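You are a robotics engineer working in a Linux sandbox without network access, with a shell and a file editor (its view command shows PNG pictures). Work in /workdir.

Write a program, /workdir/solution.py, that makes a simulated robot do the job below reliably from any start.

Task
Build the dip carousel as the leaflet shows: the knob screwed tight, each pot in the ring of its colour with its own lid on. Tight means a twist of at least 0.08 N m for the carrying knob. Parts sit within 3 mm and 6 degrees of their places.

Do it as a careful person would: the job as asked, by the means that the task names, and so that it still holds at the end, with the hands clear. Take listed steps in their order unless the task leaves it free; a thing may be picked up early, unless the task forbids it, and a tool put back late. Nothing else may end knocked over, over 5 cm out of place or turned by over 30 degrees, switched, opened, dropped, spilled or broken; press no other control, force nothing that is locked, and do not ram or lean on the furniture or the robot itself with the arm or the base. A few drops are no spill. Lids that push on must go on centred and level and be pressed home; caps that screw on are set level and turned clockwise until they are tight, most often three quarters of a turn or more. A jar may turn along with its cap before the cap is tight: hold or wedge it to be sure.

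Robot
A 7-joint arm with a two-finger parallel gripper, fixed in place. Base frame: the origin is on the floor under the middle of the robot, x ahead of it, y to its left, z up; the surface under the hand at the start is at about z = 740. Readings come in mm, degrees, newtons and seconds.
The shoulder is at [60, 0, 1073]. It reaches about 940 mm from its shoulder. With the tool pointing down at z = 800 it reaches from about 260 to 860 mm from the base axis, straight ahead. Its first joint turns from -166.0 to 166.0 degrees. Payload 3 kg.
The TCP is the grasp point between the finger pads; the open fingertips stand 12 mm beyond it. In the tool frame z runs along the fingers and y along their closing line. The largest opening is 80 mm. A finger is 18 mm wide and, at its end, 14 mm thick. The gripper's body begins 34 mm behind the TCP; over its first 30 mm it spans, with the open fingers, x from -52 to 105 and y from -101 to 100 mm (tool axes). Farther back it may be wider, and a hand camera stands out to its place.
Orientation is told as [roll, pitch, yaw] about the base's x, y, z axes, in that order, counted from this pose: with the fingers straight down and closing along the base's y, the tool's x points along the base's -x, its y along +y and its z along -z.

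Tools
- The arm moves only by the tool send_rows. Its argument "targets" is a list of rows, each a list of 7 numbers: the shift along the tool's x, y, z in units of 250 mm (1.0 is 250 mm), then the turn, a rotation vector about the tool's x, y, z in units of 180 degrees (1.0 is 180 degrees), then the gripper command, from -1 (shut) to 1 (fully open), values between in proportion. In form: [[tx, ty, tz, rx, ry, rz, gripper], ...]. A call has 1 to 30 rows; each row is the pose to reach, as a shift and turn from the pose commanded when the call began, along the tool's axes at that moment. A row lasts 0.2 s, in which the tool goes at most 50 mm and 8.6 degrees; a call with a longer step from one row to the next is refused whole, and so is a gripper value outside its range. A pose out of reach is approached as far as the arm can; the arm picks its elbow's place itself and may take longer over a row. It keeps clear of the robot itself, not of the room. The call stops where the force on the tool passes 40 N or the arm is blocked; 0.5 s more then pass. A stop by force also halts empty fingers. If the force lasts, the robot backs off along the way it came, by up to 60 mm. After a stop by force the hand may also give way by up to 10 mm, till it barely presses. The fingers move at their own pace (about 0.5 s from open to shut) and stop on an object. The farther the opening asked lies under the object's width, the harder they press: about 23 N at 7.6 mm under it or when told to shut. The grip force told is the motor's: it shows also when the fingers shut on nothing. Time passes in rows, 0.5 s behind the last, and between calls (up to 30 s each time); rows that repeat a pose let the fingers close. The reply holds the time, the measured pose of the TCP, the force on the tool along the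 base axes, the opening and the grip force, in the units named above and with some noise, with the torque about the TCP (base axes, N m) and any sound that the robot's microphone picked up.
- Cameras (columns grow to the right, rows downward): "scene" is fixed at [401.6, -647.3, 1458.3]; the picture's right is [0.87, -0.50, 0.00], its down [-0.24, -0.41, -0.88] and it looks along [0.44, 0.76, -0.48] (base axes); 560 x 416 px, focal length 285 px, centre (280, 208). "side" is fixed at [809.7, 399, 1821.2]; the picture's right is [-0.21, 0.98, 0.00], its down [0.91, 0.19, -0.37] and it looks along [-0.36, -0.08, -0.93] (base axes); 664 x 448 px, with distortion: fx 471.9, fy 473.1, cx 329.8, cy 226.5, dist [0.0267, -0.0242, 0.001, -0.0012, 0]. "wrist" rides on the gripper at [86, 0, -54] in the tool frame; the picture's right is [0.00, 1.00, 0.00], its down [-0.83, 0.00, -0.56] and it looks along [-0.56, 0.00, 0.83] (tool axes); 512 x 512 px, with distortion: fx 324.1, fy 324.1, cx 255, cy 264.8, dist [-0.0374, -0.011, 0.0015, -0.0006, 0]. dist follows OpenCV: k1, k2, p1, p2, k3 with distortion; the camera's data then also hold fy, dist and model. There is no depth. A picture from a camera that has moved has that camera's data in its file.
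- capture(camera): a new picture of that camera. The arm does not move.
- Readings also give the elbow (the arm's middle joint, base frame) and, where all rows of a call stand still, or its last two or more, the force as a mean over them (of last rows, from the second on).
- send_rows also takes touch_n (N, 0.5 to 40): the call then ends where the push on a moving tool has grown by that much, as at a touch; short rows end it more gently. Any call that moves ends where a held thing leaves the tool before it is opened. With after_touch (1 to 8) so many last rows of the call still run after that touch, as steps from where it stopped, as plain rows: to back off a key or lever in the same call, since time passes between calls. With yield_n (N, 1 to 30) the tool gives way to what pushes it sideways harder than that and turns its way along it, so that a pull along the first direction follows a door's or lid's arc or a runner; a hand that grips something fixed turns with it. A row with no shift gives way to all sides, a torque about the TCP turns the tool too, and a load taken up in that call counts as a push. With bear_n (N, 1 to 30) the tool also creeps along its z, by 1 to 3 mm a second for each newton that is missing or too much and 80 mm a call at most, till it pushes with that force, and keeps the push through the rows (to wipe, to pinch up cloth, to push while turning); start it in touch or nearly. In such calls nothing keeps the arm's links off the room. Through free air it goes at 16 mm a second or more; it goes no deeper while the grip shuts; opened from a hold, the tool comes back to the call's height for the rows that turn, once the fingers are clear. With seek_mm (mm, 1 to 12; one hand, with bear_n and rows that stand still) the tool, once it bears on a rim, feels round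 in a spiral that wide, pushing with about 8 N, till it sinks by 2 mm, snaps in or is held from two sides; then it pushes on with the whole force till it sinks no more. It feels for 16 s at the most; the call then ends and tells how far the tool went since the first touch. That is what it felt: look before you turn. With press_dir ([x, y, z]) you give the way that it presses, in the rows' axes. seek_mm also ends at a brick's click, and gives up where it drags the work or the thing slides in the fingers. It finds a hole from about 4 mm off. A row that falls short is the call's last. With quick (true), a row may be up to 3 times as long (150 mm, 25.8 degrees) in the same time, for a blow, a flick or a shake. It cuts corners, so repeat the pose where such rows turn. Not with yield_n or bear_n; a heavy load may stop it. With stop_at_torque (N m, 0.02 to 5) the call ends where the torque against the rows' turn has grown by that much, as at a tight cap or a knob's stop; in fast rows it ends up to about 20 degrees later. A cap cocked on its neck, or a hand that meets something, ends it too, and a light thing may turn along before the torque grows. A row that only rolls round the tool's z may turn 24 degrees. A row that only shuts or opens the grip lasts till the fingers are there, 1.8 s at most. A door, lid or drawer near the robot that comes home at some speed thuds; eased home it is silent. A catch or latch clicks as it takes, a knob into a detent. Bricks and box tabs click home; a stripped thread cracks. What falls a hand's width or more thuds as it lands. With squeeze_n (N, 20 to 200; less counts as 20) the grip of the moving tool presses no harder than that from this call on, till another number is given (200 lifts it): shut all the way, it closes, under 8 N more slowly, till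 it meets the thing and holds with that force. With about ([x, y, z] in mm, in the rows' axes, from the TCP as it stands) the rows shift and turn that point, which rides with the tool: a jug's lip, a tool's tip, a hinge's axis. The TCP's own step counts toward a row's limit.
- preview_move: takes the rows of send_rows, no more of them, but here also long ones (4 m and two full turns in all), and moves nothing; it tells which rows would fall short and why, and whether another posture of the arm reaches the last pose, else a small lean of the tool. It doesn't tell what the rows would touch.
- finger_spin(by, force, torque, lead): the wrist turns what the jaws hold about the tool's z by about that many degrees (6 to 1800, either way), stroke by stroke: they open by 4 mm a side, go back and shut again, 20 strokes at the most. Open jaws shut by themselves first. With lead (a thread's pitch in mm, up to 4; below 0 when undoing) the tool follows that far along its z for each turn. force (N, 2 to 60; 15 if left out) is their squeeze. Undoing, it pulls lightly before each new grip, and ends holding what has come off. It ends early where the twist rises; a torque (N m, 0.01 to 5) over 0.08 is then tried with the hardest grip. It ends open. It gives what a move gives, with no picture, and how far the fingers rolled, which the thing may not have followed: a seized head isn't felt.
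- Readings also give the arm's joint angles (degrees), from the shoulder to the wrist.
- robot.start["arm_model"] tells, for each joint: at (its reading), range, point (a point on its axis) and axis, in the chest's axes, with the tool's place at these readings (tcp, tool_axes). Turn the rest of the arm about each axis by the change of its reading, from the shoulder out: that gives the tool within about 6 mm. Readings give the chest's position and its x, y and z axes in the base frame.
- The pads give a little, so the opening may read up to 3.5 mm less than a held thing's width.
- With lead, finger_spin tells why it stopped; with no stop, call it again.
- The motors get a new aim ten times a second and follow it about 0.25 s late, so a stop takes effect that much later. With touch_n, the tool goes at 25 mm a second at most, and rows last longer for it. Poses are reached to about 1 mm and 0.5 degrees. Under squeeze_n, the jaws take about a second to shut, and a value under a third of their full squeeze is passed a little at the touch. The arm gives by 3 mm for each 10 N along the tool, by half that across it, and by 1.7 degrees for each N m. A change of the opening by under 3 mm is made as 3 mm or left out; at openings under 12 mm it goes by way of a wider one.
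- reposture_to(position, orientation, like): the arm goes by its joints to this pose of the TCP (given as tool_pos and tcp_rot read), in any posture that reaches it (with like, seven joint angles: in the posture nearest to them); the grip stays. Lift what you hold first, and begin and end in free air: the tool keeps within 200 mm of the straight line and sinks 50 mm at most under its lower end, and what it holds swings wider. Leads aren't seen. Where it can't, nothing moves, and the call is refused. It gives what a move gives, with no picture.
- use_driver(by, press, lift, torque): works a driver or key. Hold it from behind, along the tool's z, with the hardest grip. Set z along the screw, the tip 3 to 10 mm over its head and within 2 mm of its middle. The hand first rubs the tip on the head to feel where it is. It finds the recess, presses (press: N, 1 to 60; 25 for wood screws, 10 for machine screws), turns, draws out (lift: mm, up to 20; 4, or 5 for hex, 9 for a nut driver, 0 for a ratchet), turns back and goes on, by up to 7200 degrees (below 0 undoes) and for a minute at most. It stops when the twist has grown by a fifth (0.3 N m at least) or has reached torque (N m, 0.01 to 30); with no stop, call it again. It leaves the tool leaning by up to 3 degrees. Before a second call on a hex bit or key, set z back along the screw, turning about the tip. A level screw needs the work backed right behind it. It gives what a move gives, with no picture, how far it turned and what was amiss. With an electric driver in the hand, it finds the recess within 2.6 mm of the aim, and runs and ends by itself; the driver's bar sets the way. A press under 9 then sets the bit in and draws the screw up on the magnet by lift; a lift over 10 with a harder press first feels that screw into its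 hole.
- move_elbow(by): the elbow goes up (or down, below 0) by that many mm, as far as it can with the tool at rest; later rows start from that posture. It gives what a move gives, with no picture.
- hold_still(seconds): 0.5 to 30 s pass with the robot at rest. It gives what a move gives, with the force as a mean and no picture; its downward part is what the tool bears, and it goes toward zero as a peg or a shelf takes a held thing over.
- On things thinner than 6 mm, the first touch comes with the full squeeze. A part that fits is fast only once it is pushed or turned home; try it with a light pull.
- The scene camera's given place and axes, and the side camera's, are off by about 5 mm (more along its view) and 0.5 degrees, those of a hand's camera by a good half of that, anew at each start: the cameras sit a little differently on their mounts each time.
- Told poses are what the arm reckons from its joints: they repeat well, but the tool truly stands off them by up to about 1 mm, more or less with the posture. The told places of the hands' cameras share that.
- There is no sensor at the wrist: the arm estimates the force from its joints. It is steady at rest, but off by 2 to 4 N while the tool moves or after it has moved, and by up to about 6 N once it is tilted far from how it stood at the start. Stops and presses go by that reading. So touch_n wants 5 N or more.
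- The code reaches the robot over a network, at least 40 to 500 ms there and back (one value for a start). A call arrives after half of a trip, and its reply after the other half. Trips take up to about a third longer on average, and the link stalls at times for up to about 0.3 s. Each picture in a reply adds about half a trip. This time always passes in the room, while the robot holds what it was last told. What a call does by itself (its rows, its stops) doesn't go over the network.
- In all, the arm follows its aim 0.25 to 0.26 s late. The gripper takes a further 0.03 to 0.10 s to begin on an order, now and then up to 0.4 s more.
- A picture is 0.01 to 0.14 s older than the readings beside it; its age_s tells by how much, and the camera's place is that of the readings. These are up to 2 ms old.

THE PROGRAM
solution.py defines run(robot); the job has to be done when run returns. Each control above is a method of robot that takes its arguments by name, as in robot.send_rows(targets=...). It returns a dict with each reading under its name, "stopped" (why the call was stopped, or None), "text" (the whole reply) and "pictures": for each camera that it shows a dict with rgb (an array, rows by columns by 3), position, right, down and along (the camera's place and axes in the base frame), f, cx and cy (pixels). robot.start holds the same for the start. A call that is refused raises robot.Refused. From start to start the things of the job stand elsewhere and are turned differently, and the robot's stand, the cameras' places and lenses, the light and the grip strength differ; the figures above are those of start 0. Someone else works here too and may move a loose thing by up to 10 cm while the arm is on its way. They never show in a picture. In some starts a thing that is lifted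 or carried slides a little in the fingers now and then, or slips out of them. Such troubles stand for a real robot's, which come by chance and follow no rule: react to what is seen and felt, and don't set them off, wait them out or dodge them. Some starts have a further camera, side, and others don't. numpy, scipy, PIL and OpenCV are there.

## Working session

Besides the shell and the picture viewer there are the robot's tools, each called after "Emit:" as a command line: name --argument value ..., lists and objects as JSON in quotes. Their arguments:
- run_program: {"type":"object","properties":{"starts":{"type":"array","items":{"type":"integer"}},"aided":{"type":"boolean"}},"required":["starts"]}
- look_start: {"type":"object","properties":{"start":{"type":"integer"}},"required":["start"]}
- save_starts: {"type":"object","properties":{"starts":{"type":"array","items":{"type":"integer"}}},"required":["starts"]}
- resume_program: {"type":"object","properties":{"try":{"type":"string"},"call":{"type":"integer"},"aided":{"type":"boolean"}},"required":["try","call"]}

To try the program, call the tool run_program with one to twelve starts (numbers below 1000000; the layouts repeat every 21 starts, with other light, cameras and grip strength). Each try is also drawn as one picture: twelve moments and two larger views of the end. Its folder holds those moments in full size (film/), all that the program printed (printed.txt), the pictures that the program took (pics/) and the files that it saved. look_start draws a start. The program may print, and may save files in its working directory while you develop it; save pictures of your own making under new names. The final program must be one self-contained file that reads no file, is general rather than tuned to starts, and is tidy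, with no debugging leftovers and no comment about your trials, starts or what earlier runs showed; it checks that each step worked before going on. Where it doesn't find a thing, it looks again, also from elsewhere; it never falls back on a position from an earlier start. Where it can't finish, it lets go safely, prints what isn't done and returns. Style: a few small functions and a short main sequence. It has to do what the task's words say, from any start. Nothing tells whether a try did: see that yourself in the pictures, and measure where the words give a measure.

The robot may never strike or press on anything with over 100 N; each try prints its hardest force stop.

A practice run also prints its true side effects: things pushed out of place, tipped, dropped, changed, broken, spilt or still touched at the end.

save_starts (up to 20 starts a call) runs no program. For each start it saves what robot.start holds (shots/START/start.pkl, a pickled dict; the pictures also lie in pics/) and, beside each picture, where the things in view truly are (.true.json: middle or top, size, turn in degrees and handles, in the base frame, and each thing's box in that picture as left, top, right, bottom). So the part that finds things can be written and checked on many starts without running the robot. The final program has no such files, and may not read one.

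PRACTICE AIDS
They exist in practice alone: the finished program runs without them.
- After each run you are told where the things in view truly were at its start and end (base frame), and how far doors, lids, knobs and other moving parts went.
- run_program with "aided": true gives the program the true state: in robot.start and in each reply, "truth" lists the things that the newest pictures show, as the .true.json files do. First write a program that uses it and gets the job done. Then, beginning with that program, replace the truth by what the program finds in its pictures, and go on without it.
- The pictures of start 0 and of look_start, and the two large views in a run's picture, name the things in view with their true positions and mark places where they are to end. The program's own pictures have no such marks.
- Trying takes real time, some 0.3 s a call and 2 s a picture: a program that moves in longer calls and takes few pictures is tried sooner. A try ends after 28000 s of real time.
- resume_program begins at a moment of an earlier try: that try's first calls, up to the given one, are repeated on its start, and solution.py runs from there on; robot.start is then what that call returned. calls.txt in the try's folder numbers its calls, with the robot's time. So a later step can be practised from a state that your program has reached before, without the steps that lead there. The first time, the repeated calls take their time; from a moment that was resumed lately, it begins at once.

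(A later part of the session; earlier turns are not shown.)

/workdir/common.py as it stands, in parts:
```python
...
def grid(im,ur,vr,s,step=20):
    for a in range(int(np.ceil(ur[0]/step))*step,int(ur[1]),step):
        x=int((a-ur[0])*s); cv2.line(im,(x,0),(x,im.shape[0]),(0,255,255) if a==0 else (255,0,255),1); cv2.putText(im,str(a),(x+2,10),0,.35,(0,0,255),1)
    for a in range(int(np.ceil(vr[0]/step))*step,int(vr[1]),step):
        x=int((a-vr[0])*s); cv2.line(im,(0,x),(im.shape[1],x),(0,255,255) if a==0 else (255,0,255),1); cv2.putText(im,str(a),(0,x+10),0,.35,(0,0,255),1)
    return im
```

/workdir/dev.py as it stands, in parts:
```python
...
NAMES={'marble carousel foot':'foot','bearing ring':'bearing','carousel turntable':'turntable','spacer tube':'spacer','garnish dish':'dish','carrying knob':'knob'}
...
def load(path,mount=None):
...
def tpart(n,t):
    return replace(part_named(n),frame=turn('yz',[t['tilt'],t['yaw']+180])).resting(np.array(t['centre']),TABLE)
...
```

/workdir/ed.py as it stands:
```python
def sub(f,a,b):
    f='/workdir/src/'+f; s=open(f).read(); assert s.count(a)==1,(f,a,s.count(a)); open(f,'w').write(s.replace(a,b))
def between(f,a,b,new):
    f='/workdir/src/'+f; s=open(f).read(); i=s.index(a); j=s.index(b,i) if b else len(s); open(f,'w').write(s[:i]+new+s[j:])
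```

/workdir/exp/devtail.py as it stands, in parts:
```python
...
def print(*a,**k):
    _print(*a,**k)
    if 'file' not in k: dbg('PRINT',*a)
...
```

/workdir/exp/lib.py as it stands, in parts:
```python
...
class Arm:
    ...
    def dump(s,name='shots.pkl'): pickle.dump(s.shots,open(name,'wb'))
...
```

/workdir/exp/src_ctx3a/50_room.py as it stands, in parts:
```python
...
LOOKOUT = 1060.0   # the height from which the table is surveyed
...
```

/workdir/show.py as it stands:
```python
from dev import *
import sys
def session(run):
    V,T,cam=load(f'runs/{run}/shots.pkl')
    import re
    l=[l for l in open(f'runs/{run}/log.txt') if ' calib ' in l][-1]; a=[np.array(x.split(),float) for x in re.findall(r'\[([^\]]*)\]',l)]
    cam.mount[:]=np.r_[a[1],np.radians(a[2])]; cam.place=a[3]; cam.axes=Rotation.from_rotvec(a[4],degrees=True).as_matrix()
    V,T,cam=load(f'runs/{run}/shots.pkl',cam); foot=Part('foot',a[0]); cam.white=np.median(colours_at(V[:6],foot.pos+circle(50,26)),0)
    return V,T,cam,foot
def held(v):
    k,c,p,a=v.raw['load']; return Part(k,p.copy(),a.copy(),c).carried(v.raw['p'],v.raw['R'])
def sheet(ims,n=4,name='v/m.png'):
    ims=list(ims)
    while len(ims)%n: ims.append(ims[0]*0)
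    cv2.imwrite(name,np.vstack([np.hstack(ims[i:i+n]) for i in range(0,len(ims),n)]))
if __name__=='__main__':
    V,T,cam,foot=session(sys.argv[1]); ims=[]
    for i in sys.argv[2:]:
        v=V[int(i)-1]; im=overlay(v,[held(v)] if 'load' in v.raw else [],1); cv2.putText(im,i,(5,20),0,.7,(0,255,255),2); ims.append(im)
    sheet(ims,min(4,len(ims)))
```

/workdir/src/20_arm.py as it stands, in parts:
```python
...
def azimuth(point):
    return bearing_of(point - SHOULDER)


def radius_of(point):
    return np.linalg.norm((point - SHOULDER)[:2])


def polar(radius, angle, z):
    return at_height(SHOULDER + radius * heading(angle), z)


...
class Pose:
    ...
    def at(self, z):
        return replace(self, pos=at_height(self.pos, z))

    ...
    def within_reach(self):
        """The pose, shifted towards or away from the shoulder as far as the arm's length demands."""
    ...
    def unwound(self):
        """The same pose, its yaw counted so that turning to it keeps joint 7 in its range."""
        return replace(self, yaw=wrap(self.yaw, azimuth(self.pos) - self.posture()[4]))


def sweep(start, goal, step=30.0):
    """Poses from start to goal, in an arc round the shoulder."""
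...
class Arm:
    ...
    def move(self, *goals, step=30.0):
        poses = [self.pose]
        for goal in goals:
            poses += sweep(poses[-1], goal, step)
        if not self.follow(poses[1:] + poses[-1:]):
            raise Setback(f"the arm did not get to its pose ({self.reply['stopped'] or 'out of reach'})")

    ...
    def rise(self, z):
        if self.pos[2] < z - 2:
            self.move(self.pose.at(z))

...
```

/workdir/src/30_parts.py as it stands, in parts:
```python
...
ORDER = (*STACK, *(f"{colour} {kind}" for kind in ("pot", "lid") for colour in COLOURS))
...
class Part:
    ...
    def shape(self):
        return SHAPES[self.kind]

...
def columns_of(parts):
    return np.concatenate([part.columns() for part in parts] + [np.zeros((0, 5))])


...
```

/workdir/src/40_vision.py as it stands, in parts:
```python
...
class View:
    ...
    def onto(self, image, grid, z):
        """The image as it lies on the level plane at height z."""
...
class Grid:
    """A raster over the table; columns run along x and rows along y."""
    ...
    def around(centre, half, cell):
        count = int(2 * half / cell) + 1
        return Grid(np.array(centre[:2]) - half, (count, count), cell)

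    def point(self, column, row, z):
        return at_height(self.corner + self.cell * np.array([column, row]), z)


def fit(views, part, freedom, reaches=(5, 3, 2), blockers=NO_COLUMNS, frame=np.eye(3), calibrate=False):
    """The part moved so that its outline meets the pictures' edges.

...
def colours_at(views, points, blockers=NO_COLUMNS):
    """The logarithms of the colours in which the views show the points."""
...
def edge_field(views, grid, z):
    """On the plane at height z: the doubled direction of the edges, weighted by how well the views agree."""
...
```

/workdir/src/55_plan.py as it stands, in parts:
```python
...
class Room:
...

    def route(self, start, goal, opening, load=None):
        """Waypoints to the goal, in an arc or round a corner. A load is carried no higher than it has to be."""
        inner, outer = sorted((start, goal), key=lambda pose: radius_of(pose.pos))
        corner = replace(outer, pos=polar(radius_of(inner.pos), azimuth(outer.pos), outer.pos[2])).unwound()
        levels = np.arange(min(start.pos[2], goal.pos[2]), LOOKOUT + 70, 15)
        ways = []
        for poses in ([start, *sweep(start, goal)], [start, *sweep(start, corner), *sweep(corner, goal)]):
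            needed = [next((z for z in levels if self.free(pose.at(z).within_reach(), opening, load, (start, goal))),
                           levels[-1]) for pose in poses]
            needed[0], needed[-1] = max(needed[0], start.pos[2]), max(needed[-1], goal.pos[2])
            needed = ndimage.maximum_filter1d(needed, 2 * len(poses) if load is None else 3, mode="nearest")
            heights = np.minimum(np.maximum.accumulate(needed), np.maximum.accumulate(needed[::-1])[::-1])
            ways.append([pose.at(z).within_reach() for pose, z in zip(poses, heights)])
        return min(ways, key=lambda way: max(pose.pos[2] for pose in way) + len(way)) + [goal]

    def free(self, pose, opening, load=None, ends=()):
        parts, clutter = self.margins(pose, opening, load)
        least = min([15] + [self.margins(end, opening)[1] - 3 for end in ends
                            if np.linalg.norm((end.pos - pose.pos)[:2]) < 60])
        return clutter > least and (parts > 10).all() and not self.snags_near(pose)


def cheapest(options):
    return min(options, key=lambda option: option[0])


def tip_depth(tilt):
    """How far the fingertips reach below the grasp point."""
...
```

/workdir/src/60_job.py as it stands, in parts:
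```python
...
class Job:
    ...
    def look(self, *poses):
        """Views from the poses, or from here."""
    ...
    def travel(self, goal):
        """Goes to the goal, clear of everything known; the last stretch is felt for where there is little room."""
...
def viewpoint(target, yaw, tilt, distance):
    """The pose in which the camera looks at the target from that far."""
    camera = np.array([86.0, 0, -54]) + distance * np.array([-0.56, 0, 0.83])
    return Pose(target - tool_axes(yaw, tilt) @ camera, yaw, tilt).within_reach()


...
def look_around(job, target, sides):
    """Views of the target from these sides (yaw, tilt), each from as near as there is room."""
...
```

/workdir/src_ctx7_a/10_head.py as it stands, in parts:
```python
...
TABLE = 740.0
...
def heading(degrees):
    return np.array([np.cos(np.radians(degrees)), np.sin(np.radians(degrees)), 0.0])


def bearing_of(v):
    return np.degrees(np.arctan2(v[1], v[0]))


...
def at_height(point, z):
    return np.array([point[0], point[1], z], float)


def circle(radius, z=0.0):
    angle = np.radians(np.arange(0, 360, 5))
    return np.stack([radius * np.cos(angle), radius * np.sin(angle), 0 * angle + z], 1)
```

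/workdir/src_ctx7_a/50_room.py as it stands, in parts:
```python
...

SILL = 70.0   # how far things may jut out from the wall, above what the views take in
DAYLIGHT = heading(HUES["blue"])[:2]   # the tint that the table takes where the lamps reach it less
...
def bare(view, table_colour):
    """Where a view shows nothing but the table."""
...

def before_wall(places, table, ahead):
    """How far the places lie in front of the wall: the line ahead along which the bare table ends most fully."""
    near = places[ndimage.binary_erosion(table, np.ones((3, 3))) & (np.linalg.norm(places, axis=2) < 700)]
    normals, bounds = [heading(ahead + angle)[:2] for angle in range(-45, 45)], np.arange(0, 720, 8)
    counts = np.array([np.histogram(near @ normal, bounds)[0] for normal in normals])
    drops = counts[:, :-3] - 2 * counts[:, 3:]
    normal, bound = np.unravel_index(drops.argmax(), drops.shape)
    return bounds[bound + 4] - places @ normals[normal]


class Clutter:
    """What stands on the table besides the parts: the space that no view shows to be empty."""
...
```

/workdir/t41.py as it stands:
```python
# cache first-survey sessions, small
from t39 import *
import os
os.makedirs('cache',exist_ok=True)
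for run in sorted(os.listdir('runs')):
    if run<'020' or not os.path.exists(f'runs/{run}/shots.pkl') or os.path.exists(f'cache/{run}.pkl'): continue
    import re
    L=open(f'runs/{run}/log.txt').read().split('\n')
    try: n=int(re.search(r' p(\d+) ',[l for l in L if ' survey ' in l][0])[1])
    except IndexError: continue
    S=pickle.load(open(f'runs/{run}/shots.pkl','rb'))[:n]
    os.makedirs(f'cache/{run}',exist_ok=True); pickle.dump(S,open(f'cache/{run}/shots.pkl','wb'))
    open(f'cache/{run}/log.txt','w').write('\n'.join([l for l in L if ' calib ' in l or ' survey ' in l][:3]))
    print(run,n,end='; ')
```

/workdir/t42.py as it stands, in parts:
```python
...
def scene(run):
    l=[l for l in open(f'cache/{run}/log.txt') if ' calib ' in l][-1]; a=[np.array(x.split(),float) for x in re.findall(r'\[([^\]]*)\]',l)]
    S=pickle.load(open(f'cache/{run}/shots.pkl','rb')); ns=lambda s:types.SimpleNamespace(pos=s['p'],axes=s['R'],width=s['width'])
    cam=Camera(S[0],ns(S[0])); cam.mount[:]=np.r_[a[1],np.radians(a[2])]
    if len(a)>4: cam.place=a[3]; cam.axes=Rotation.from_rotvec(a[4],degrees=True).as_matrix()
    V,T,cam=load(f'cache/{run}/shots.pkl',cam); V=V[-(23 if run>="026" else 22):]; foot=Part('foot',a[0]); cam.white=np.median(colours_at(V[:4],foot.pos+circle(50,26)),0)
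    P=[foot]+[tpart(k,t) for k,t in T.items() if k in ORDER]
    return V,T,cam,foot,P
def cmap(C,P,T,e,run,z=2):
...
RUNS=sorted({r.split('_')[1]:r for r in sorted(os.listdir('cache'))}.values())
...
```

```bash
cd /workdir && python t41.py; cat > t59.py <<'E'
from t42 import *
def wall(places, table, ahead, span=45, far=700):
    near = places[ndimage.binary_erosion(table, np.ones((3, 3))) & (np.linalg.norm(places, axis=2) < far)]
    angs=[ahead+a for a in range(-span,span+1)]
    normals, bounds = [heading(a)[:2] for a in angs], np.arange(0, far+20, 8)
    counts = np.array([np.histogram(near @ normal, bounds)[0] for normal in normals])
    drops = counts[:, :-3] - 2 * counts[:, 3:]
    normal, bound = np.unravel_index(drops.argmax(), drops.shape)
    return angs[normal], bounds[bound + 4], drops.max()
ims=[]
for run in [r for r in RUNS if r>='026']:
    V,T,cam,foot,P=scene(run); C=Clutter(V,P,foot)
    tc=np.median(colours_at(V, np.r_[circle(110), circle(135)] + foot.pos), 0)
    e=np.any([v.onto(bare(v,tc),C.grid,740)>200 for v in V],0)
    places = C.grid.corner + C.grid.cell * np.indices(C.grid.size).T-foot.pos[:2]
    a=azimuth(foot.pos); w=wall(places,e,a)
    L=wall(places,e,w[0]+90,0,760); R=wall(places,e,w[0]-90,0,760)
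    print(run,int(run.split('start')[1])%21,'az %.0f r %.0f'%(a,radius_of(foot.pos)),*['%.0f %d %d |'%x for x in (w,L,R)])
    im=cmap(C,P,T,e,run)
    px=lambda p:tuple(np.round(((np.array(p[:2])-C.grid.corner)/8+.5)*2).astype(int))
    for ang,b,_ in (w,L,R):
        c=foot.pos+b*heading(ang); cv2.line(im,px(c+900*heading(ang+90)),px(c-900*heading(ang+90)),(0,255,0))
    ims.append(im)
sheet(ims[-16:],4)
E
time python t59.py
```

```text
020_start63 23; 020_start64 23; 020_start65 23; 020_start66 23; 020_start67 23; 020_start68 23; 020_start70 23; 021_start64 23; 021_start65 23; 021_start66 23; 021_start67 23; 021_start69 23; 021_start71 23; 021_start72 23; 021_start73 23; 021_start74 23; 021_start75 23; 022_start65 23; 022_start75 23; 022_start76 23; 022_start77 23; 022_start78 23; 022_start79 23; 022_start80 23; 022_start81 23; 022_start82 23; 022_start83 23; 024_start79 23; 024_start83 23; 024_start84 23; 025_start79 23; 025_start83 23; 025_start84 23; 026_start100 24; 026_start103 24; 026_start84 24; 026_start86 24; 026_start89 24; 026_start91 24; 026_start94 24; 026_start99 24; 027_start85 24; 027_start87 24; 027_start92 24; 029_start210 24; 030_start216 24; 030_start217 24; 030_start218 24; 030_start219 24; 030_start220 24; 030_start221 24; 030_start222 24; 030_start223 24; 031_start224 24; 031_start225 24; 031_start226 24; 031_start227 24; 031_start228 24; 031_start229 24; 031_start230 24; 031_start231 24; 032_start232 24; 032_start242 24; 032_start245 24; 032_start250 24; Traceback (most recent call last):
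  File "/workdir/t59.py", line 1, in <module>
    from t42 import *
  File "/workdir/t42.py", line 21, in <module>
    RUNS=sorted({r.split('_')[1]:r for r in sorted(os.listdir('cache'))}.values())
                 ~~~~~~~~~~~~^^^
IndexError: list index out of range

real	0m0.647s
user	0m0.652s
sys	0m0.095s
```

```bash
cd /workdir && sed -i "s/for r in sorted(os.listdir('cache'))}/for r in sorted(os.listdir('cache')) if '_' in r}/" t42.py && time python t59.py
```

```text
026_start100 16 az 24 r 703 0 392 87 | 90 616 51 | -90 768 14 |
026_start103 19 az 21 r 526 0 400 82 | 90 768 43 | -90 768 11 |
026_start84 0 az 28 r 613 0 400 100 | 90 768 43 | -90 768 12 |
026_start86 2 az 49 r 509 46 400 83 | 136 600 59 | -44 768 14 |
026_start89 5 az 19 r 730 0 392 84 | 90 600 49 | -90 592 11 |
026_start91 7 az 30 r 681 1 400 76 | 91 768 43 | -89 768 13 |
026_start94 10 az 26 r 657 0 400 81 | 90 768 43 | -90 768 13 |
026_start99 15 az 24 r 591 -0 408 82 | 90 768 43 | -90 760 12 |
027_start85 1 az 36 r 666 1 392 77 | 91 600 43 | -89 768 13 |
027_start87 3 az 26 r 657 0 408 80 | 90 600 57 | -90 768 13 |
027_start92 8 az 30 r 681 1 392 78 | 91 768 43 | -89 768 13 |
029_start210 0 az 28 r 613 0 400 68 | 90 768 43 | -90 768 13 |
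030_start216 6 az 52 r 663 46 400 86 | 136 768 43 | -44 584 20 |
030_start217 7 az 30 r 681 1 392 77 | 91 768 43 | -89 768 13 |
030_start218 8 az 30 r 681 1 392 85 | 91 608 76 | -89 768 10 |
030_start219 9 az 24 r 703 1 400 75 | 91 768 43 | -89 768 12 |
030_start220 10 az 26 r 658 0 400 92 | 90 768 43 | -90 768 13 |
030_start221 11 az 26 r 657 0 400 49 | 90 768 43 | -90 768 14 |
030_start222 12 az 30 r 680 1 392 61 | 91 768 43 | -89 768 14 |
030_start223 13 az 24 r 702 1 400 78 | 91 616 43 | -89 768 11 |
031_start224 14 az 19 r 731 1 400 83 | 91 768 43 | -89 768 11 |
031_start225 15 az 24 r 591 -0 400 86 | 90 608 53 | -90 576 20 |
031_start226 16 az 24 r 703 0 392 83 | 90 768 43 | -90 768 12 |
031_start227 17 az 28 r 613 0 392 74 | 90 768 43 | -90 768 13 |
031_start228 18 az 24 r 702 1 400 64 | 91 768 43 | -89 768 13 |
031_start229 19 az 21 r 526 0 400 87 | 90 600 57 | -90 768 12 |
031_start230 20 az 28 r 613 0 392 82 | 90 768 43 | -90 768 13 |
031_start231 0 az 28 r 613 -1 400 63 | 89 768 43 | -91 760 13 |
032_start232 1 az 36 r 666 1 392 78 | 91 768 43 | -89 768 14 |
032_start242 11 az 26 r 657 0 392 80 | 90 768 43 | -90 768 12 |
032_start245 14 az 19 r 730 1 392 84 | 91 600 57 | -89 768 11 |
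032_start250 19 az 21 r 526 -22 712 41 | 68 768 39 | -112 768 6 |
real	2m14.938s
user	2m15.276s
sys	0m3.657s
```

View /workdir/v/m.png

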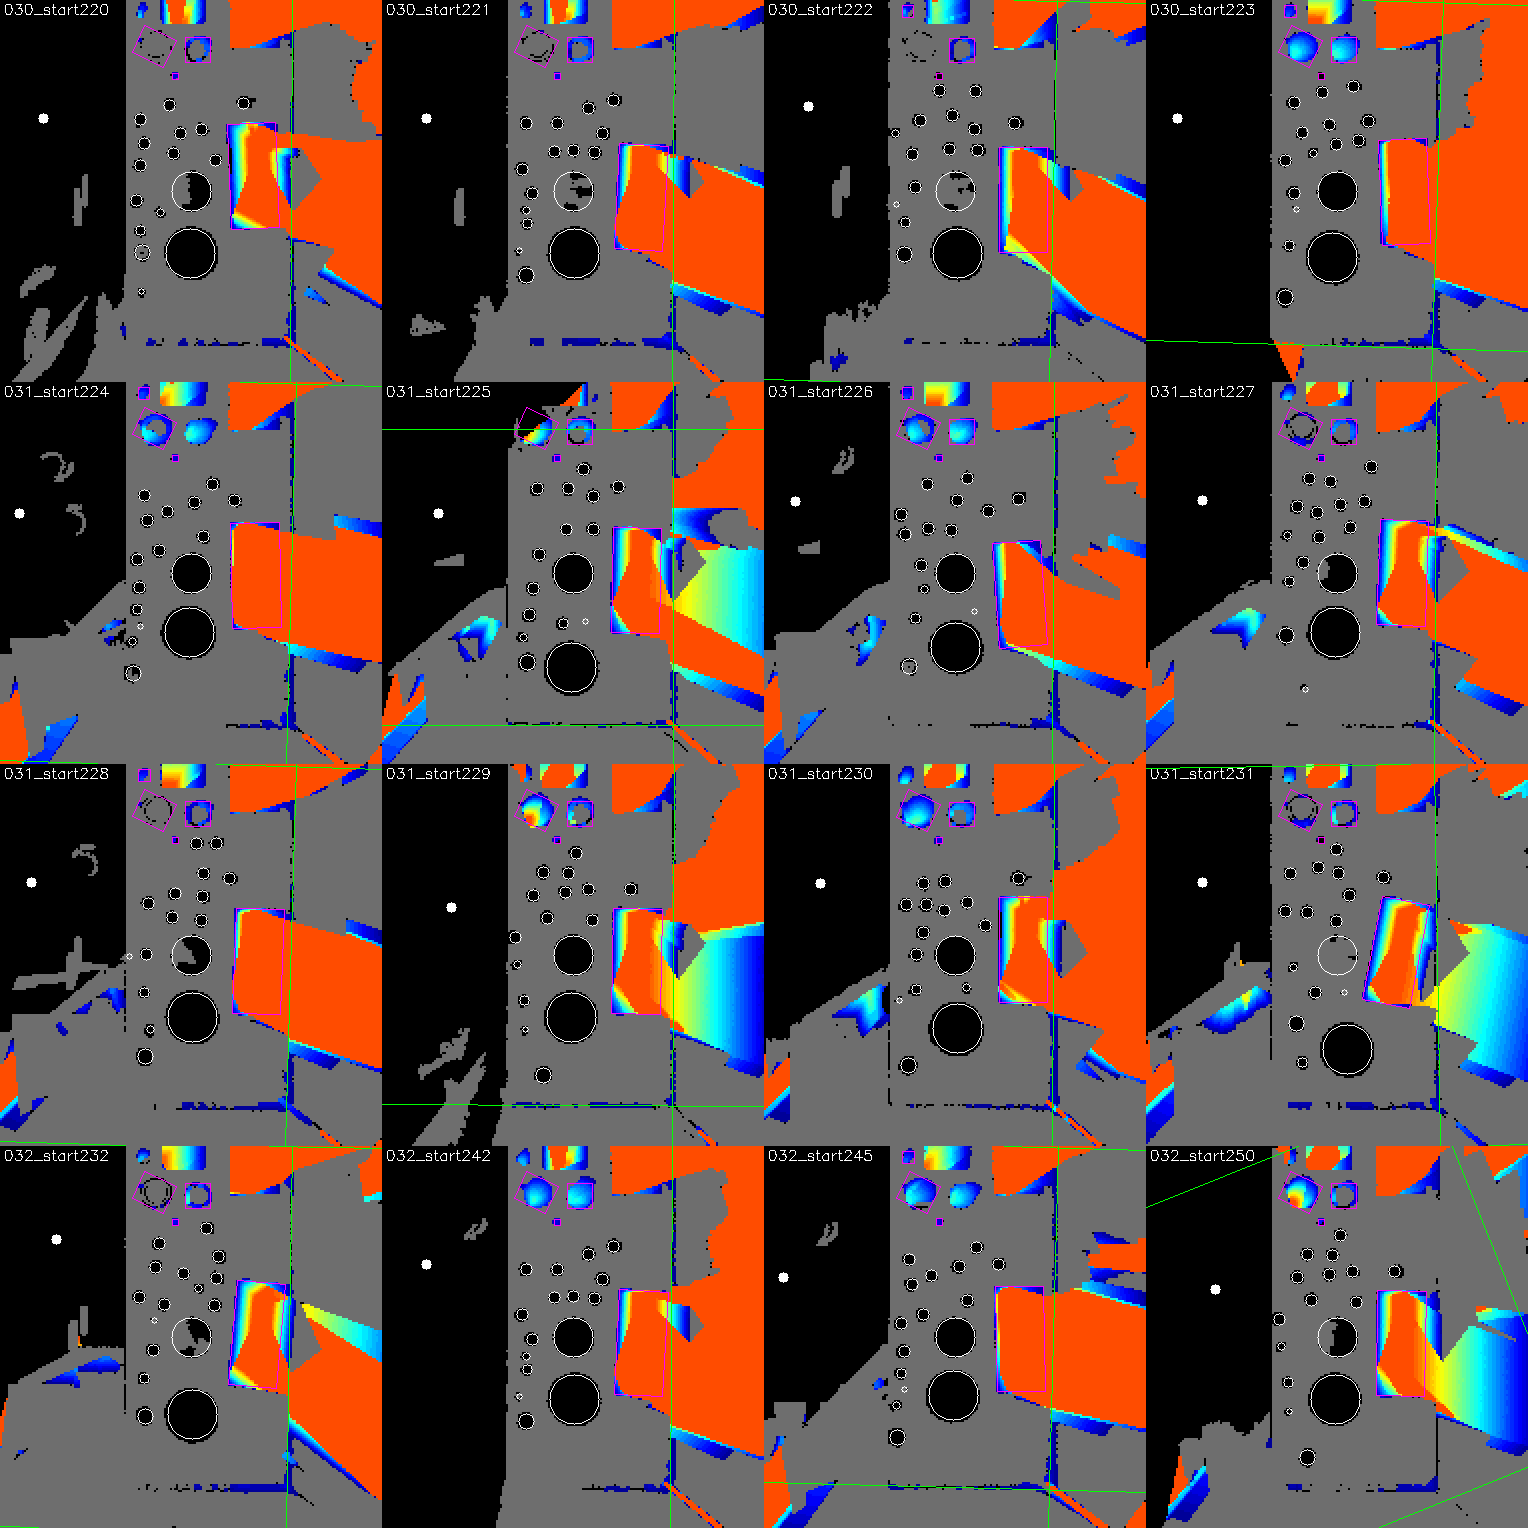

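```bash
cd /workdir && cat > t60.py <<'E'
from t42 import *
out={}
for run in [r for r in RUNS if r>='026']:
    V,T,cam,foot,P=scene(run)
    g=Grid.around(foot.pos,760,4.0)
    out[run]=(edge_field(V,g,TABLE),g,foot.pos)
pickle.dump({k:(f,g.corner,p) for k,(f,g,p) in out.items()},open('cache/fields.pkl','wb'))
ims=[]
for run,(f,g,p) in list(out.items())[-12:]:
    m=np.linalg.norm(f,axis=2); h=(np.degrees(np.arctan2(f[...,1],f[...,0]))%360/2).astype(np.uint8)
    im=cv2.cvtColor(np.stack([h,0*h+255,(m*600).clip(0,255).astype(np.uint8)],-1),cv2.COLOR_HSV2BGR); cv2.putText(im,run,(3,14),0,.5,(255,255,255),1); ims.append(im)
sheet(ims,4)
E
time python t60.py
```

```text
real	0m31.042s
user	0m34.178s
sys	0m1.246s
```

View /workdir/v/m.png

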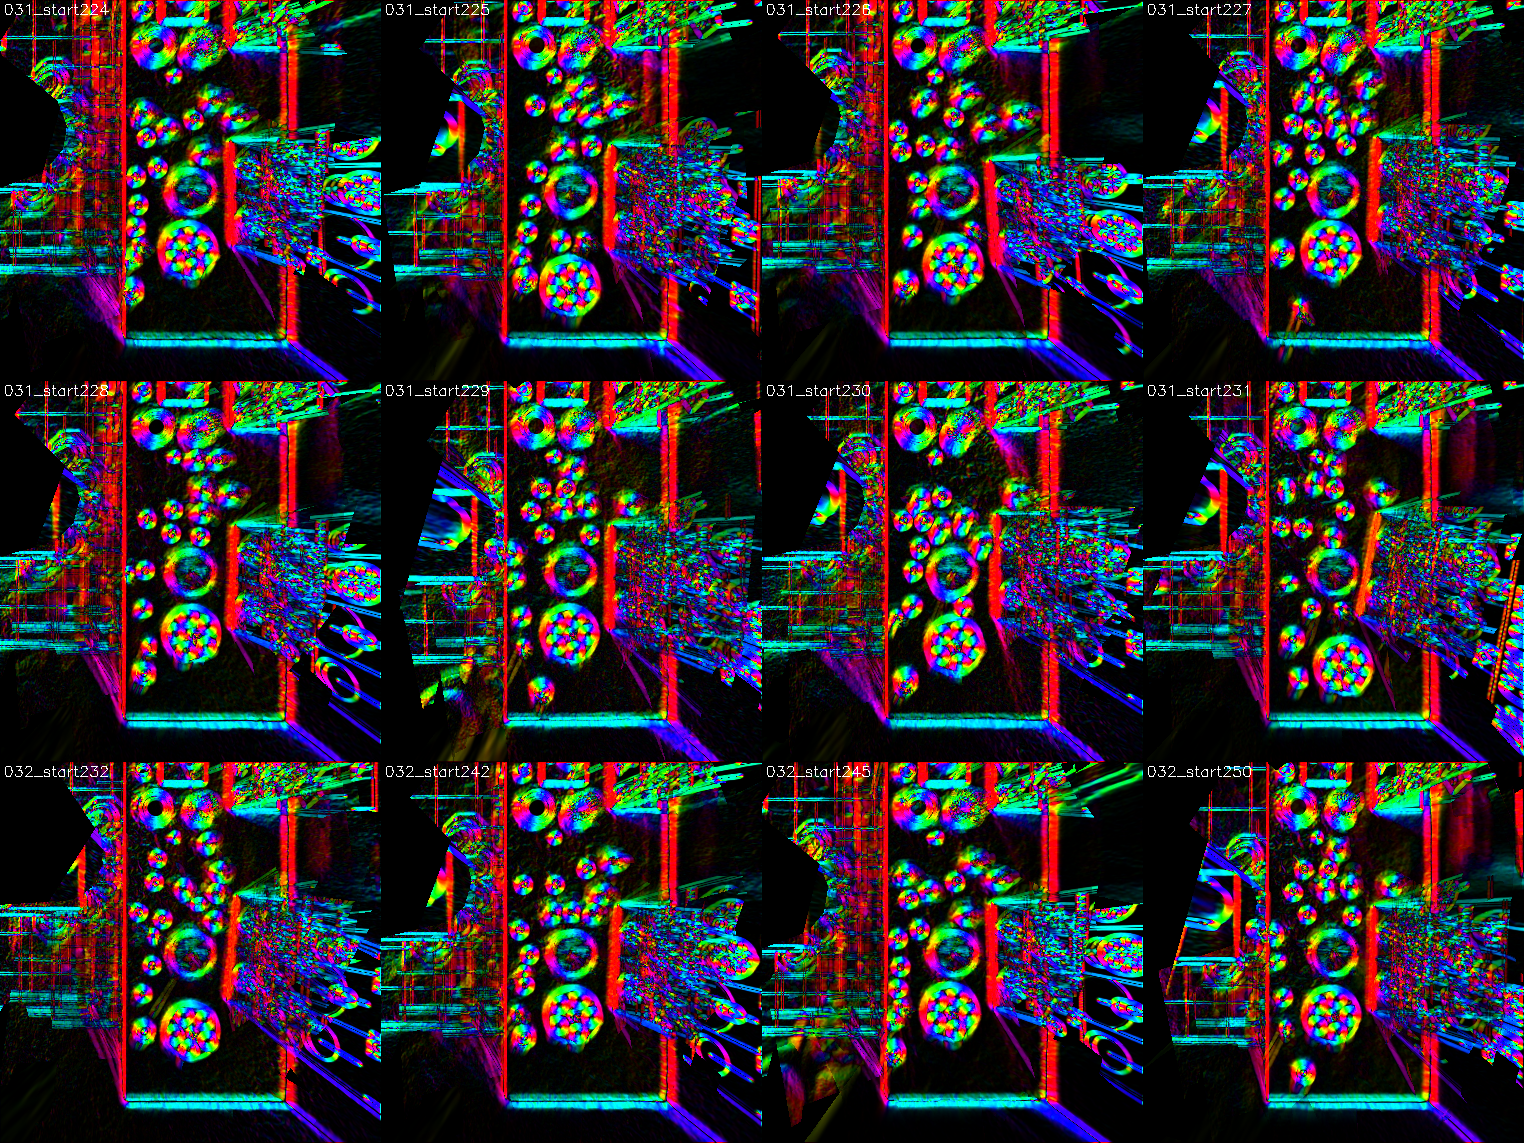

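```bash
cd /workdir && cat > t61.py <<'E'
from t42 import *
import os
if not os.path.exists('cache/fields8.pkl'):
    out={}
    for run in RUNS:
        V,T,cam,foot,P=scene(run)
        g=Grid.around(foot.pos,760,8.0)
        out[run]=(edge_field(V,g,TABLE),g.corner,foot.pos)
    pickle.dump(out,open('cache/fields8.pkl','wb'))
out=pickle.load(open('cache/fields8.pkl','rb'))
from scipy.signal import find_peaks
B=np.arange(-760,761,8)
def prof(f,places,a,mask=1):
    return np.histogram(places@heading(a)[:2],np.r_[B-4,B[-1]+4],weights=mask*(f@heading(2*a)[:2]))[0]*8
def peaks(p,sel,n=3):
    p=ndimage.gaussian_filter1d(p,1.0); i=[i for i in find_peaks(p)[0] if sel[i]]; i=sorted(i,key=lambda i:-p[i])[:n]
    return ' '.join('%d:%.0f'%(B[k],p[k]) for k in i)
for run,(f,corner,fp) in out.items():
    places=corner+8*np.indices(f.shape[1::-1]).T-fp[:2]; a0=round(azimuth(fp))
    a=max(range(a0-60,a0+61),key=lambda a:prof(f,places,a).max())
    p=prof(f,places,a); near=B[B<0][p[B<0].argmax()]
    s=prof(f,places,a+90,places@heading(a)[:2]>near)
    print(run[4:],a,'near',peaks(p,B<0,2),'| far',peaks(p,B>0),'| L',peaks(s,B>0,2),'| R',peaks(s,B<0,2))
E
time python t61.py
```

```text
start63 0 near -264:803 -440:163 | far 408:420 144:364 368:225 | L 616:403 584:264 | R -664:158 -216:89
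start68 0 near -264:972 -360:319 | far 144:344 416:318 368:107 | L 616:349 584:244 | R -176:152 -672:150
start70 0 near -264:832 -480:150 | far 160:453 408:428 368:170 | L 616:419 576:173 | R -664:199 -632:131
start64 0 near -264:863 -432:190 | far 408:375 160:352 368:135 | L 616:432 576:219 | R -672:181 -96:132
start66 0 near -264:874 -488:156 | far 408:373 160:362 368:183 | L 616:388 576:227 | R -664:204 -200:83
start67 0 near -264:932 -432:249 | far 408:386 168:354 368:180 | L 616:403 576:156 | R -664:181 -272:123
start69 45 near -264:1010 -384:308 | far 168:396 416:355 144:285 | L 616:362 288:124 | R -160:154 -664:147
start71 0 near -264:823 -96:160 | far 408:348 168:338 368:150 | L 616:410 576:178 | R -664:195 -200:110
start72 0 near -264:937 -320:294 | far 160:407 408:324 368:169 | L 616:406 576:177 | R -664:178 -624:147
start73 0 near -264:849 -480:144 | far 408:445 152:373 368:172 | L 616:403 576:227 | R -664:201 -272:156
start74 0 near -264:849 -480:167 | far 408:391 168:324 368:170 | L 616:401 152:86 | R -664:177 -120:136
start65 45 near -264:854 -120:199 | far 168:553 392:448 104:242 | L 608:419 264:115 | R -664:130 -512:82
start75 0 near -264:745 -96:183 | far 408:353 160:323 176:321 | L 608:443 152:150 | R -664:177 -88:109
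start76 0 near -264:938 -312:337 | far 160:390 408:276 368:150 | L 608:417 88:121 | R -664:179 -72:178
start77 0 near -264:910 -376:293 | far 144:415 408:328 368:204 | L 608:411 88:172 | R -664:201 -64:167
start78 0 near -264:744 -432:173 | far 408:476 152:386 368:235 | L 616:402 584:254 | R -672:159 -96:97
start80 0 near -264:848 -432:189 | far 408:461 168:387 376:207 | L 616:418 136:91 | R -664:168 -216:129
start81 0 near -264:921 -320:335 | far 168:350 408:297 368:201 | L 616:397 576:179 | R -664:178 -632:141
start82 0 near -264:762 -384:171 | far 408:453 160:389 368:278 | L 616:373 584:295 | R -672:112 -112:110
start79 0 near -264:935 -312:352 | far 408:362 160:314 368:148 | L 616:383 584:235 | R -664:177 -128:162
start83 0 near -264:829 -416:194 | far 408:478 176:326 368:198 | L 616:437 200:96 | R -664:154 -240:137
start100 0 near -264:865 -312:309 | far 408:401 160:344 368:136 | L 616:416 88:121 | R -664:182 -632:173
start103 0 near -264:764 -392:201 | far 408:506 160:463 368:289 | L 616:392 584:249 | R -104:129 -208:123
start84 0 near -264:795 -440:163 | far 400:494 144:437 680:24 | L 608:433 272:80 | R -664:126 -216:107
start86 45 near -264:857 -120:202 | far 168:468 400:393 104:215 | L 608:369 264:120 | R -664:137 -200:41
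start89 0 near -264:942 -368:261 | far 136:426 408:371 360:85 | L 608:412 144:109 | R -664:188 -176:154
start91 0 near -264:776 -488:126 | far 408:429 160:425 368:204 | L 616:419 584:226 | R -664:173 -64:112
start94 0 near -264:900 -480:122 | far 408:474 152:385 368:252 | L 616:387 576:246 | R -664:186 -280:132
start99 0 near -264:848 -344:157 | far 408:550 152:390 368:241 | L 616:410 264:71 | R -672:163 -96:93
start85 0 near -264:751 -424:221 | far 408:420 160:363 80:81 | L 608:452 216:142 | R -664:182 -88:136
start87 0 near -264:857 -480:213 | far 408:382 160:347 368:204 | L 616:381 584:288 | R -664:187 -200:71
start92 0 near -264:768 -96:151 | far 408:363 176:333 368:140 | L 616:419 576:160 | R -664:179 -632:117
start210 0 near -264:869 -440:166 | far 408:458 144:366 368:229 | L 616:393 584:265 | R -664:137 -216:85
start216 45 near -264:1028 -384:227 | far 416:409 168:400 144:359 | L 616:392 288:110 | R -664:147 -184:135
start217 0 near -264:778 -488:178 | far 408:453 160:422 368:197 | L 616:423 576:167 | R -664:194 -72:115
start218 0 near -264:848 -480:125 | far 408:385 176:332 368:143 | L 616:423 576:180 | R -664:177 -80:118
start219 0 near -264:939 -320:332 | far 160:374 408:306 368:211 | L 616:389 576:180 | R -664:184 -632:137
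start220 0 near -264:876 -488:108 | far 408:489 152:376 376:262 | L 616:394 584:245 | R -672:211 -272:134
start221 0 near -264:890 -488:167 | far 408:367 168:298 368:209 | L 616:400 584:282 | R -664:191 -200:145
start222 0 near -264:848 -480:176 | far 168:329 408:318 360:185 | L 616:391 576:293 | R -664:176 -200:92
start223 0 near -264:918 -312:345 | far 168:365 408:294 360:165 | L 616:395 576:237 | R -664:161 -72:146
start224 0 near -264:875 -376:322 | far 160:367 408:323 368:161 | L 616:369 88:163 | R -664:190 -200:164
start225 0 near -264:913 -432:142 | far 408:557 152:399 368:227 | L 616:408 272:79 | R -664:176 -96:100
start226 0 near -264:941 -320:316 | far 408:381 160:322 368:138 | L 616:391 576:159 | R -664:200 -128:151
start227 0 near -264:880 -432:162 | far 408:513 160:406 368:244 | L 616:393 136:90 | R -664:161 -208:117
start228 0 near -264:914 -312:366 | far 168:322 408:280 368:207 | L 616:391 584:256 | R -664:163 -624:122
start229 0 near -264:713 -384:198 | far 408:508 160:436 368:287 | L 608:425 144:66 | R -208:128 -104:125
start230 0 near -264:947 -88:181 | far 408:507 176:358 368:323 | L 608:427 200:62 | R -664:172 -240:137
start231 0 near -264:845 -440:207 | far 408:451 144:344 368:242 | L 616:410 584:269 | R -664:137 -280:83
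start232 0 near -264:924 -424:161 | far 408:390 160:324 368:177 | L 616:419 576:287 | R -672:170 -96:108
start242 0 near -264:882 -96:156 | far 408:408 168:306 368:207 | L 616:409 576:228 | R -664:211 -192:142
start245 0 near -264:832 -376:269 | far 160:380 400:330 104:85 | L 608:423 88:169 | R -664:199 -64:155
start250 0 near -264:796 -384:164 | far 408:455 160:382 368:277 | L 616:378 584:294 | R -104:120 -208:111
real	1m6.203s
user	1m10.316s
sys	0m1.426s
```

```bash
cd /workdir && cp -r src src_ctx8_a && cat ed.py && cat > /tmp/e1.py <<'E'
import sys; sys.path.insert(0,'/workdir')
from ed import *
s=open('src/50_room.py').read()
a=s.index('def before_wall'); 
s=s[:a]+'''def lines_across(angle, edges, places):
    """For each LINE_OFFSET in that direction: how much edge lies along the line across it."""
    weights = (edges @ heading(2 * angle)[:2]) * CELL
    lengths = np.histogram(places @ heading(angle)[:2], np.r_[LINE_OFFSETS, np.inf], weights=weights)[0]
    return ndimage.gaussian_filter1d(lengths[:-1], 1)


def before_bound(angle, edges, places, on_table):
    """How far the places lie short of the table's end in that direction: the outermost long line beyond the parts."""
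    normal, lengths = heading(angle)[:2], lines_across(angle, edges, places)
    peaks = (lengths == ndimage.maximum_filter1d(lengths, 9)) & (lengths > max(0.55 * lengths.max(), 200))
    offsets = [offset for offset in LINE_OFFSETS[:-1][peaks] if offset > (on_table @ normal).max()]
    return max(offsets, default=np.inf) - places @ normal


def table_bounds(views, grid, parts, foot):
    """How far each cell lies within the table's near edge, before the wall behind it and before those at its sides."""
    edges, places = edge_field(views, grid, TABLE), grid.places() - foot.pos[:2]
    on_table = columns_of(parts)[:, :2] - foot.pos[:2]
    back = max(azimuth(foot.pos) + np.arange(120, 241), key=lambda angle: lines_across(angle, edges, places).max())
    near = before_bound(back, edges, places, on_table)
    edges[near < 0] = 0
    left, far, right = (before_bound(back - angle, edges, places, on_table) for angle in (90, 180, 270))
    return near, far, np.minimum(left, right)


class Clutter:
    """The walls, and what stands on the table besides the parts: the space that no view shows to be empty."""

    def __init__(self, views, parts, foot):
        self.grid = grid = Grid.around(foot.pos, LINE_OFFSETS[-1], CELL)
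        table_colour = np.median(colours_at(views, np.r_[circle(110), circle(135)] + foot.pos), 0)
        levels = np.arange(TABLE, LOOKOUT - 50, CELL)
        empty = np.zeros((len(levels), *grid.size), bool)
        for view in views:
            mask = bare(view, table_colour)
            empty |= np.array([view.onto(mask, grid, z) > 200 for z in levels])
        near, far, side = table_bounds(views, grid, parts, foot)
        heights = ndimage.grey_opening(np.cumprod(~empty, 0).sum(0), 2) * (near > 2 * CELL)
        for x, y, radius, _, top in columns_of(parts):
            gap = np.linalg.norm(grid.places() - [x, y], axis=2) - radius
            heights[(gap < 12) | ((gap < 60) & (TABLE + CELL * heights < top + 12))] = 0
        self.heights = heights  #dbg
        layers = np.arange(len(levels) + 14)[:, None, None]
        solid = (layers < heights) | (far < np.minimum(CELL * layers / 2, SILL)) | (side < 0)
        self.distances = ndimage.distance_transform_edt(~solid) - ndimage.distance_transform_edt(solid)

    def clearance(self, points):
        cells = np.moveaxis(points - self.grid.point(0, 0, TABLE), -1, 0)[::-1] / CELL
        return CELL * ndimage.map_coordinates(self.distances, cells, order=1, mode="nearest")


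'''
s=s.replace('''SILL = 70.0 ''','''CELL = 8.0    # of the map of the room
LINE_OFFSETS = np.arange(0, 761, CELL)   # from the foot, at which the table's ends are looked for
SILL = 70.0 ''').replace('jut out from the wall,','jut out from the wall behind the table,')
open('src/50_room.py','w').write(s)
sub('40_vision.py','''        return at_height(self.corner + self.cell * np.array([column, row]), z)
''','''        return at_height(self.corner + self.cell * np.array([column, row]), z)

    def places(self):
        return self.corner + self.cell * np.indices(self.size).T
''')
E
python /tmp/e1.py && cat > t62.py <<'E'
from t42 import *
out=pickle.load(open('cache/fields8.pkl','rb'))
import dev
for run,(f,corner,fp) in out.items():
    S=pickle.load(open(f'cache/{run}/shots.pkl','rb')); T={}
    for s in S:
        for t in s.get('truth') or []: T[NAMES.get(t['name'],t['name'])]=t
    foot=Part('foot',fp); P=[foot]+[tpart(k,t) for k,t in T.items() if k in ORDER]
    g=Grid.around(fp,760,8.0)
    dev.edge_field=lambda *a:f.copy()
    n,fa,si=dev.table_bounds([],g,P,foot)
    G=np.gradient(n); print(run[9:],round(bearing_of([G[1][95,95],G[0][95,95]]),1),n[95,95],fa[95,95],si[95,95],'R' if si[0,95]<300 else '',end=' | ')
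E
time python t62.py
```

```text
def sub(f,a,b):
    f='/workdir/src/'+f; s=open(f).read(); assert s.count(a)==1,(f,a,s.count(a)); open(f,'w').write(s.replace(a,b))
def between(f,a,b,new):
    f='/workdir/src/'+f; s=open(f).read(); i=s.index(a); j=s.index(b,i) if b else len(s); open(f,'w').write(s[:i]+new+s[j:])
63 0.3 264.0 400.0 608.0  | 68 0.2 264.0 408.0 616.0  | 70 0.0 264.0 400.0 608.0  | 64 0.9 264.0 400.0 608.0  | 66 0.3 264.0 408.0 608.0 R | 67 0.8 264.0 400.0 608.0  | 69 45.2 264.0 408.0 616.0  | 71 1.0 264.0 400.0 608.0  | 72 0.4 264.0 400.0 608.0  | 73 0.2 264.0 400.0 608.0 R | 74 0.2 264.0 400.0 608.0  | 65 44.7 256.0 400.0 608.0  | 75 1.0 264.0 400.0 608.0  | 76 0.4 264.0 400.0 608.0  | 77 0.1 264.0 400.0 600.0 R | 78 -0.1 256.0 400.0 616.0  | 80 0.2 264.0 400.0 608.0  | 81 0.4 264.0 400.0 608.0  | 82 0.2 264.0 400.0 608.0  | 79 0.3 264.0 400.0 616.0  | 83 0.2 264.0 400.0 608.0  | 100 0.3 264.0 400.0 608.0  | 103 0.2 264.0 400.0 608.0  | 84 0.2 264.0 400.0 608.0  | 86 44.6 256.0 400.0 608.0  | 89 0.2 264.0 400.0 600.0  | 91 1.0 264.0 400.0 616.0  | 94 0.2 264.0 400.0 608.0  | 99 -0.1 256.0 408.0 616.0  | 85 0.8 264.0 400.0 608.0  | 87 0.2 264.0 400.0 608.0  | 92 1.0 264.0 400.0 608.0  | 210 0.2 264.0 400.0 616.0  | 216 45.1 264.0 408.0 608.0  | 217 0.9 264.0 400.0 608.0  | 218 1.0 264.0 400.0 608.0  | 219 0.4 264.0 400.0 608.0  | 220 0.2 264.0 408.0 616.0 R | 221 0.2 264.0 400.0 608.0  | 222 -0.1 264.0 408.0 608.0  | 223 0.4 264.0 400.0 608.0  | 224 0.2 264.0 400.0 608.0  | 225 -0.0 256.0 400.0 608.0  | 226 0.4 264.0 400.0 608.0 R | 227 0.3 264.0 400.0 608.0  | 228 0.4 264.0 400.0 608.0  | 229 0.2 264.0 400.0 608.0  | 230 0.2 264.0 408.0 608.0  | 231 0.3 264.0 400.0 608.0  | 232 0.9 264.0 400.0 608.0  | 242 0.2 264.0 400.0 608.0 R | 245 0.3 264.0 392.0 600.0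 R | 250 0.3 264.0 400.0 608.0  | 
real	0m12.631s
user	0m12.412s
sys	0m0.256s
```

```bash
cd /workdir && cat > /tmp/e2.py <<'E'
import sys; sys.path.insert(0,'/workdir')
from ed import *
between('50_room.py','def lines_across','class Clutter','''def lines_across(angle, edges, places):
    """For each of the LINE_OFFSETS in that direction: how much edge lies along the line across it."""
    weights = CELL * edges @ heading(2 * angle)[:2]
    lengths = np.histogram(places @ heading(angle)[:2], np.r_[LINE_OFFSETS, np.inf], weights=weights)[0]
    return ndimage.gaussian_filter1d(lengths[:-1], 1)


def before_wall(angle, edges, places, parts_places):
    """How far the places lie before a wall in that direction: the outermost long line beyond the parts."""
    normal, lengths = heading(angle)[:2], lines_across(angle, edges, places)
    peaks = (lengths == ndimage.maximum_filter1d(lengths, 9)) & (lengths > max(0.55 * lengths.max(), 200))
    offsets = [offset for offset in LINE_OFFSETS[:-1][peaks] if offset > (parts_places @ normal).max()]
    return max(offsets, default=np.inf) - places @ normal


def table_bounds(views, grid, parts, foot):
    """How far each cell lies within the table's near edge, before the wall behind it and before those at its sides."""
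    edges, places = edge_field(views, grid, TABLE), grid.places() - foot.pos[:2]
    back = max(azimuth(foot.pos) + np.arange(120, 241), key=lambda angle: lines_across(angle, edges, places).max())
    near = LINE_OFFSETS[lines_across(back, edges, places).argmax()] - places @ heading(back)[:2]
    edges[near < 0] = 0
    left, far, right = (before_wall(back - angle, edges, places, columns_of(parts)[:, :2] - foot.pos[:2])
                        for angle in (90, 180, 270))
    return near, far, np.minimum(left, right)


''')
between('55_plan.py','    def route(','    def free(','''    def route(self, start, goal, opening, load=None):
        """Waypoints to the goal, in an arc or by way of a smaller one."""
        def way_at(radius):
            corners = [pose.drawn_in(radius) for pose in (start, goal)]
            stops = [start, *(corner for corner, end in zip(corners, (start, goal)) if corner is not end), goal]
            return self.lifted(chain(stops), opening, load)

        radii = sorted((radius_of(pose.pos) for pose in (start, goal)), reverse=True)
        cost, way = cheapest(way_at(radius) for radius in radii)
        if cost >= BLOCKED:
            cost, way = cheapest([(cost, way), way_at(INNER_ARC)])
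        return way + [goal]

    def lifted(self, poses, opening, load):
        """The cost of a way, and its poses raised clear of things. A load is carried no higher than it has to be."""
        ends = poses[0], poses[-1]
        levels = np.arange(min(end.pos[2] for end in ends), LOOKOUT + 70, 15)
        clear = [next((z for z in levels if self.free(pose.at(z).within_reach(), opening, load, ends)), None)
                 for pose in poses]
        needed = [z or LOOKOUT + 60 for z in clear]
        needed[0], needed[-1] = max(needed[0], ends[0].pos[2]), max(needed[-1], ends[1].pos[2])
        needed = ndimage.maximum_filter1d(needed, 2 * len(poses) if load is None else 3, mode="nearest")
        heights = np.minimum(np.maximum.accumulate(needed), np.maximum.accumulate(needed[::-1])[::-1])
        way = [pose.at(z).within_reach() for pose, z in zip(poses, heights)]
        return BLOCKED * clear.count(None) + heights.max() + len(way), way

''')
E
grep -n "sweep(" src/*.py
```

```text
src/20_arm.py:77:def sweep(start, goal, step=30.0):
src/20_arm.py:135:            poses += sweep(poses[-1], goal, step)
src/20_arm.py:141:        return not self.follow(sweep(self.pose, goal, step), touch_n=force, **options)
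src/55_plan.py:107:        for poses in ([start, *sweep(start, goal)], [start, *sweep(start, corner), *sweep(corner, goal)]):
```

```bash
cd /workdir && python - <<'E'
s=open('/tmp/e2.py').read()
a=s.index('        def way_at(radius):'); b=s.index('    def lifted(')
s=s[:a]+'''        def way_at(radius):
            corners = [end.drawn_in(radius).unwound() for end in (start, goal) if radius_of(end.pos) > radius]
            return self.lifted(path(start, *corners, goal), (start, goal), opening, load)

        best = cheapest(way_at(radius_of(end.pos)) for end in (start, goal))
        if best[0] > BLOCKED:
            best = cheapest([best, way_at(INNER_ARC)])
        return best[1] + [goal]

'''+s[b:]
s=s.replace('def lifted(self, poses, opening, load):','def lifted(self, poses, ends, opening, load):').replace('        ends = poses[0], poses[-1]\n','')
s+='''
sub('55_plan.py','YAWS = range','BLOCKED = 10000   # the cost of a pose that is free at no height\\nYAWS = range')
sub('20_arm.py','TOOL_DOWN = np','INNER_ARC = 480.0   # the distance from the shoulder at which the hand has room to turn\\nTOOL_DOWN = np')
sub('20_arm.py',"""    def holding(self, part):""","""    def drawn_in(self, radius):
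        return replace(self, pos=polar(min(radius, radius_of(self.pos)), azimuth(self.pos), self.pos[2]))

    def holding(self, part):""")
sub('20_arm.py',"""class Arm:""","""def path(start, *goals):
    poses = [start]
    for goal in goals:
        poses += sweep(poses[-1], goal)
    return poses


class Arm:""")
sub('20_arm.py',"""    def move(self, *goals, step=30.0):
        poses = [self.pose]
        for goal in goals:
            poses += sweep(poses[-1], goal, step)
""","""    def move(self, *goals):
        poses = path(self.pose, *goals)
""")
sub('20_arm.py',"""                self.rise(LOOKOUT + 40)
""","""                self.rise(LOOKOUT + 40)
                self.move(self.pose.drawn_in(INNER_ARC))
""")
between('60_job.py','def look_around','def calibrate',\'\'\'def look_around(job, target, sides):
    """Views of the target from these sides (yaw, tilt), each from as near as there is room."""
    arm, room, ahead, views = job.arm, job.room(), azimuth(target), []
    for yaw, tilt in sides if arm.pose.yaw < azimuth(arm.pos) + 45 else sides[::-1]:
        poses = (viewpoint(target - short * heading(ahead), ahead + yaw, tilt, distance)
                 for short in (0, 60, 120, 180) for distance in (270, 330, 390, 450))
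        job.travel(next((pose for pose in poses if room.free(pose, arm.opening)), arm.pose))
        views += job.look()
    return views


\'\'\')
'''
open('/tmp/e2.py','w').write(s)
E
python /tmp/e2.py && grep -n "move(.*step" src/*.py; ./build.sh dev; python t62.py | tr '|' '\n' | awk '{print $3,$4,$5}' | sort | uniq -c; grep -n "" runs/032_start250/calls.txt | sed -n 104,116p
```

```text
1801 solution.py
      1   
      3 256.0 400.0 608.0
      1 256.0 400.0 616.0
      1 256.0 408.0 616.0
      1 264.0 392.0 600.0
      2 264.0 400.0 600.0
     35 264.0 400.0 608.0
      3 264.0 400.0 616.0
      4 264.0 408.0 608.0
      3 264.0 408.0 616.0
104:104 251.7 s send_rows
105:105 252.0 s capture
106:106 259.9 s send_rows
107:107 263.1 s send_rows
108:108 263.3 s capture
109:109 269.5 s send_rows
110:110 271.8 s send_rows
111:111 272.1 s capture
112:112 274.2 s send_rows
113:113 278.1 s reposture_to
114:114 283.9 s send_rows
115:115 285.5 s send_rows
116:116 285.8 s capture
```

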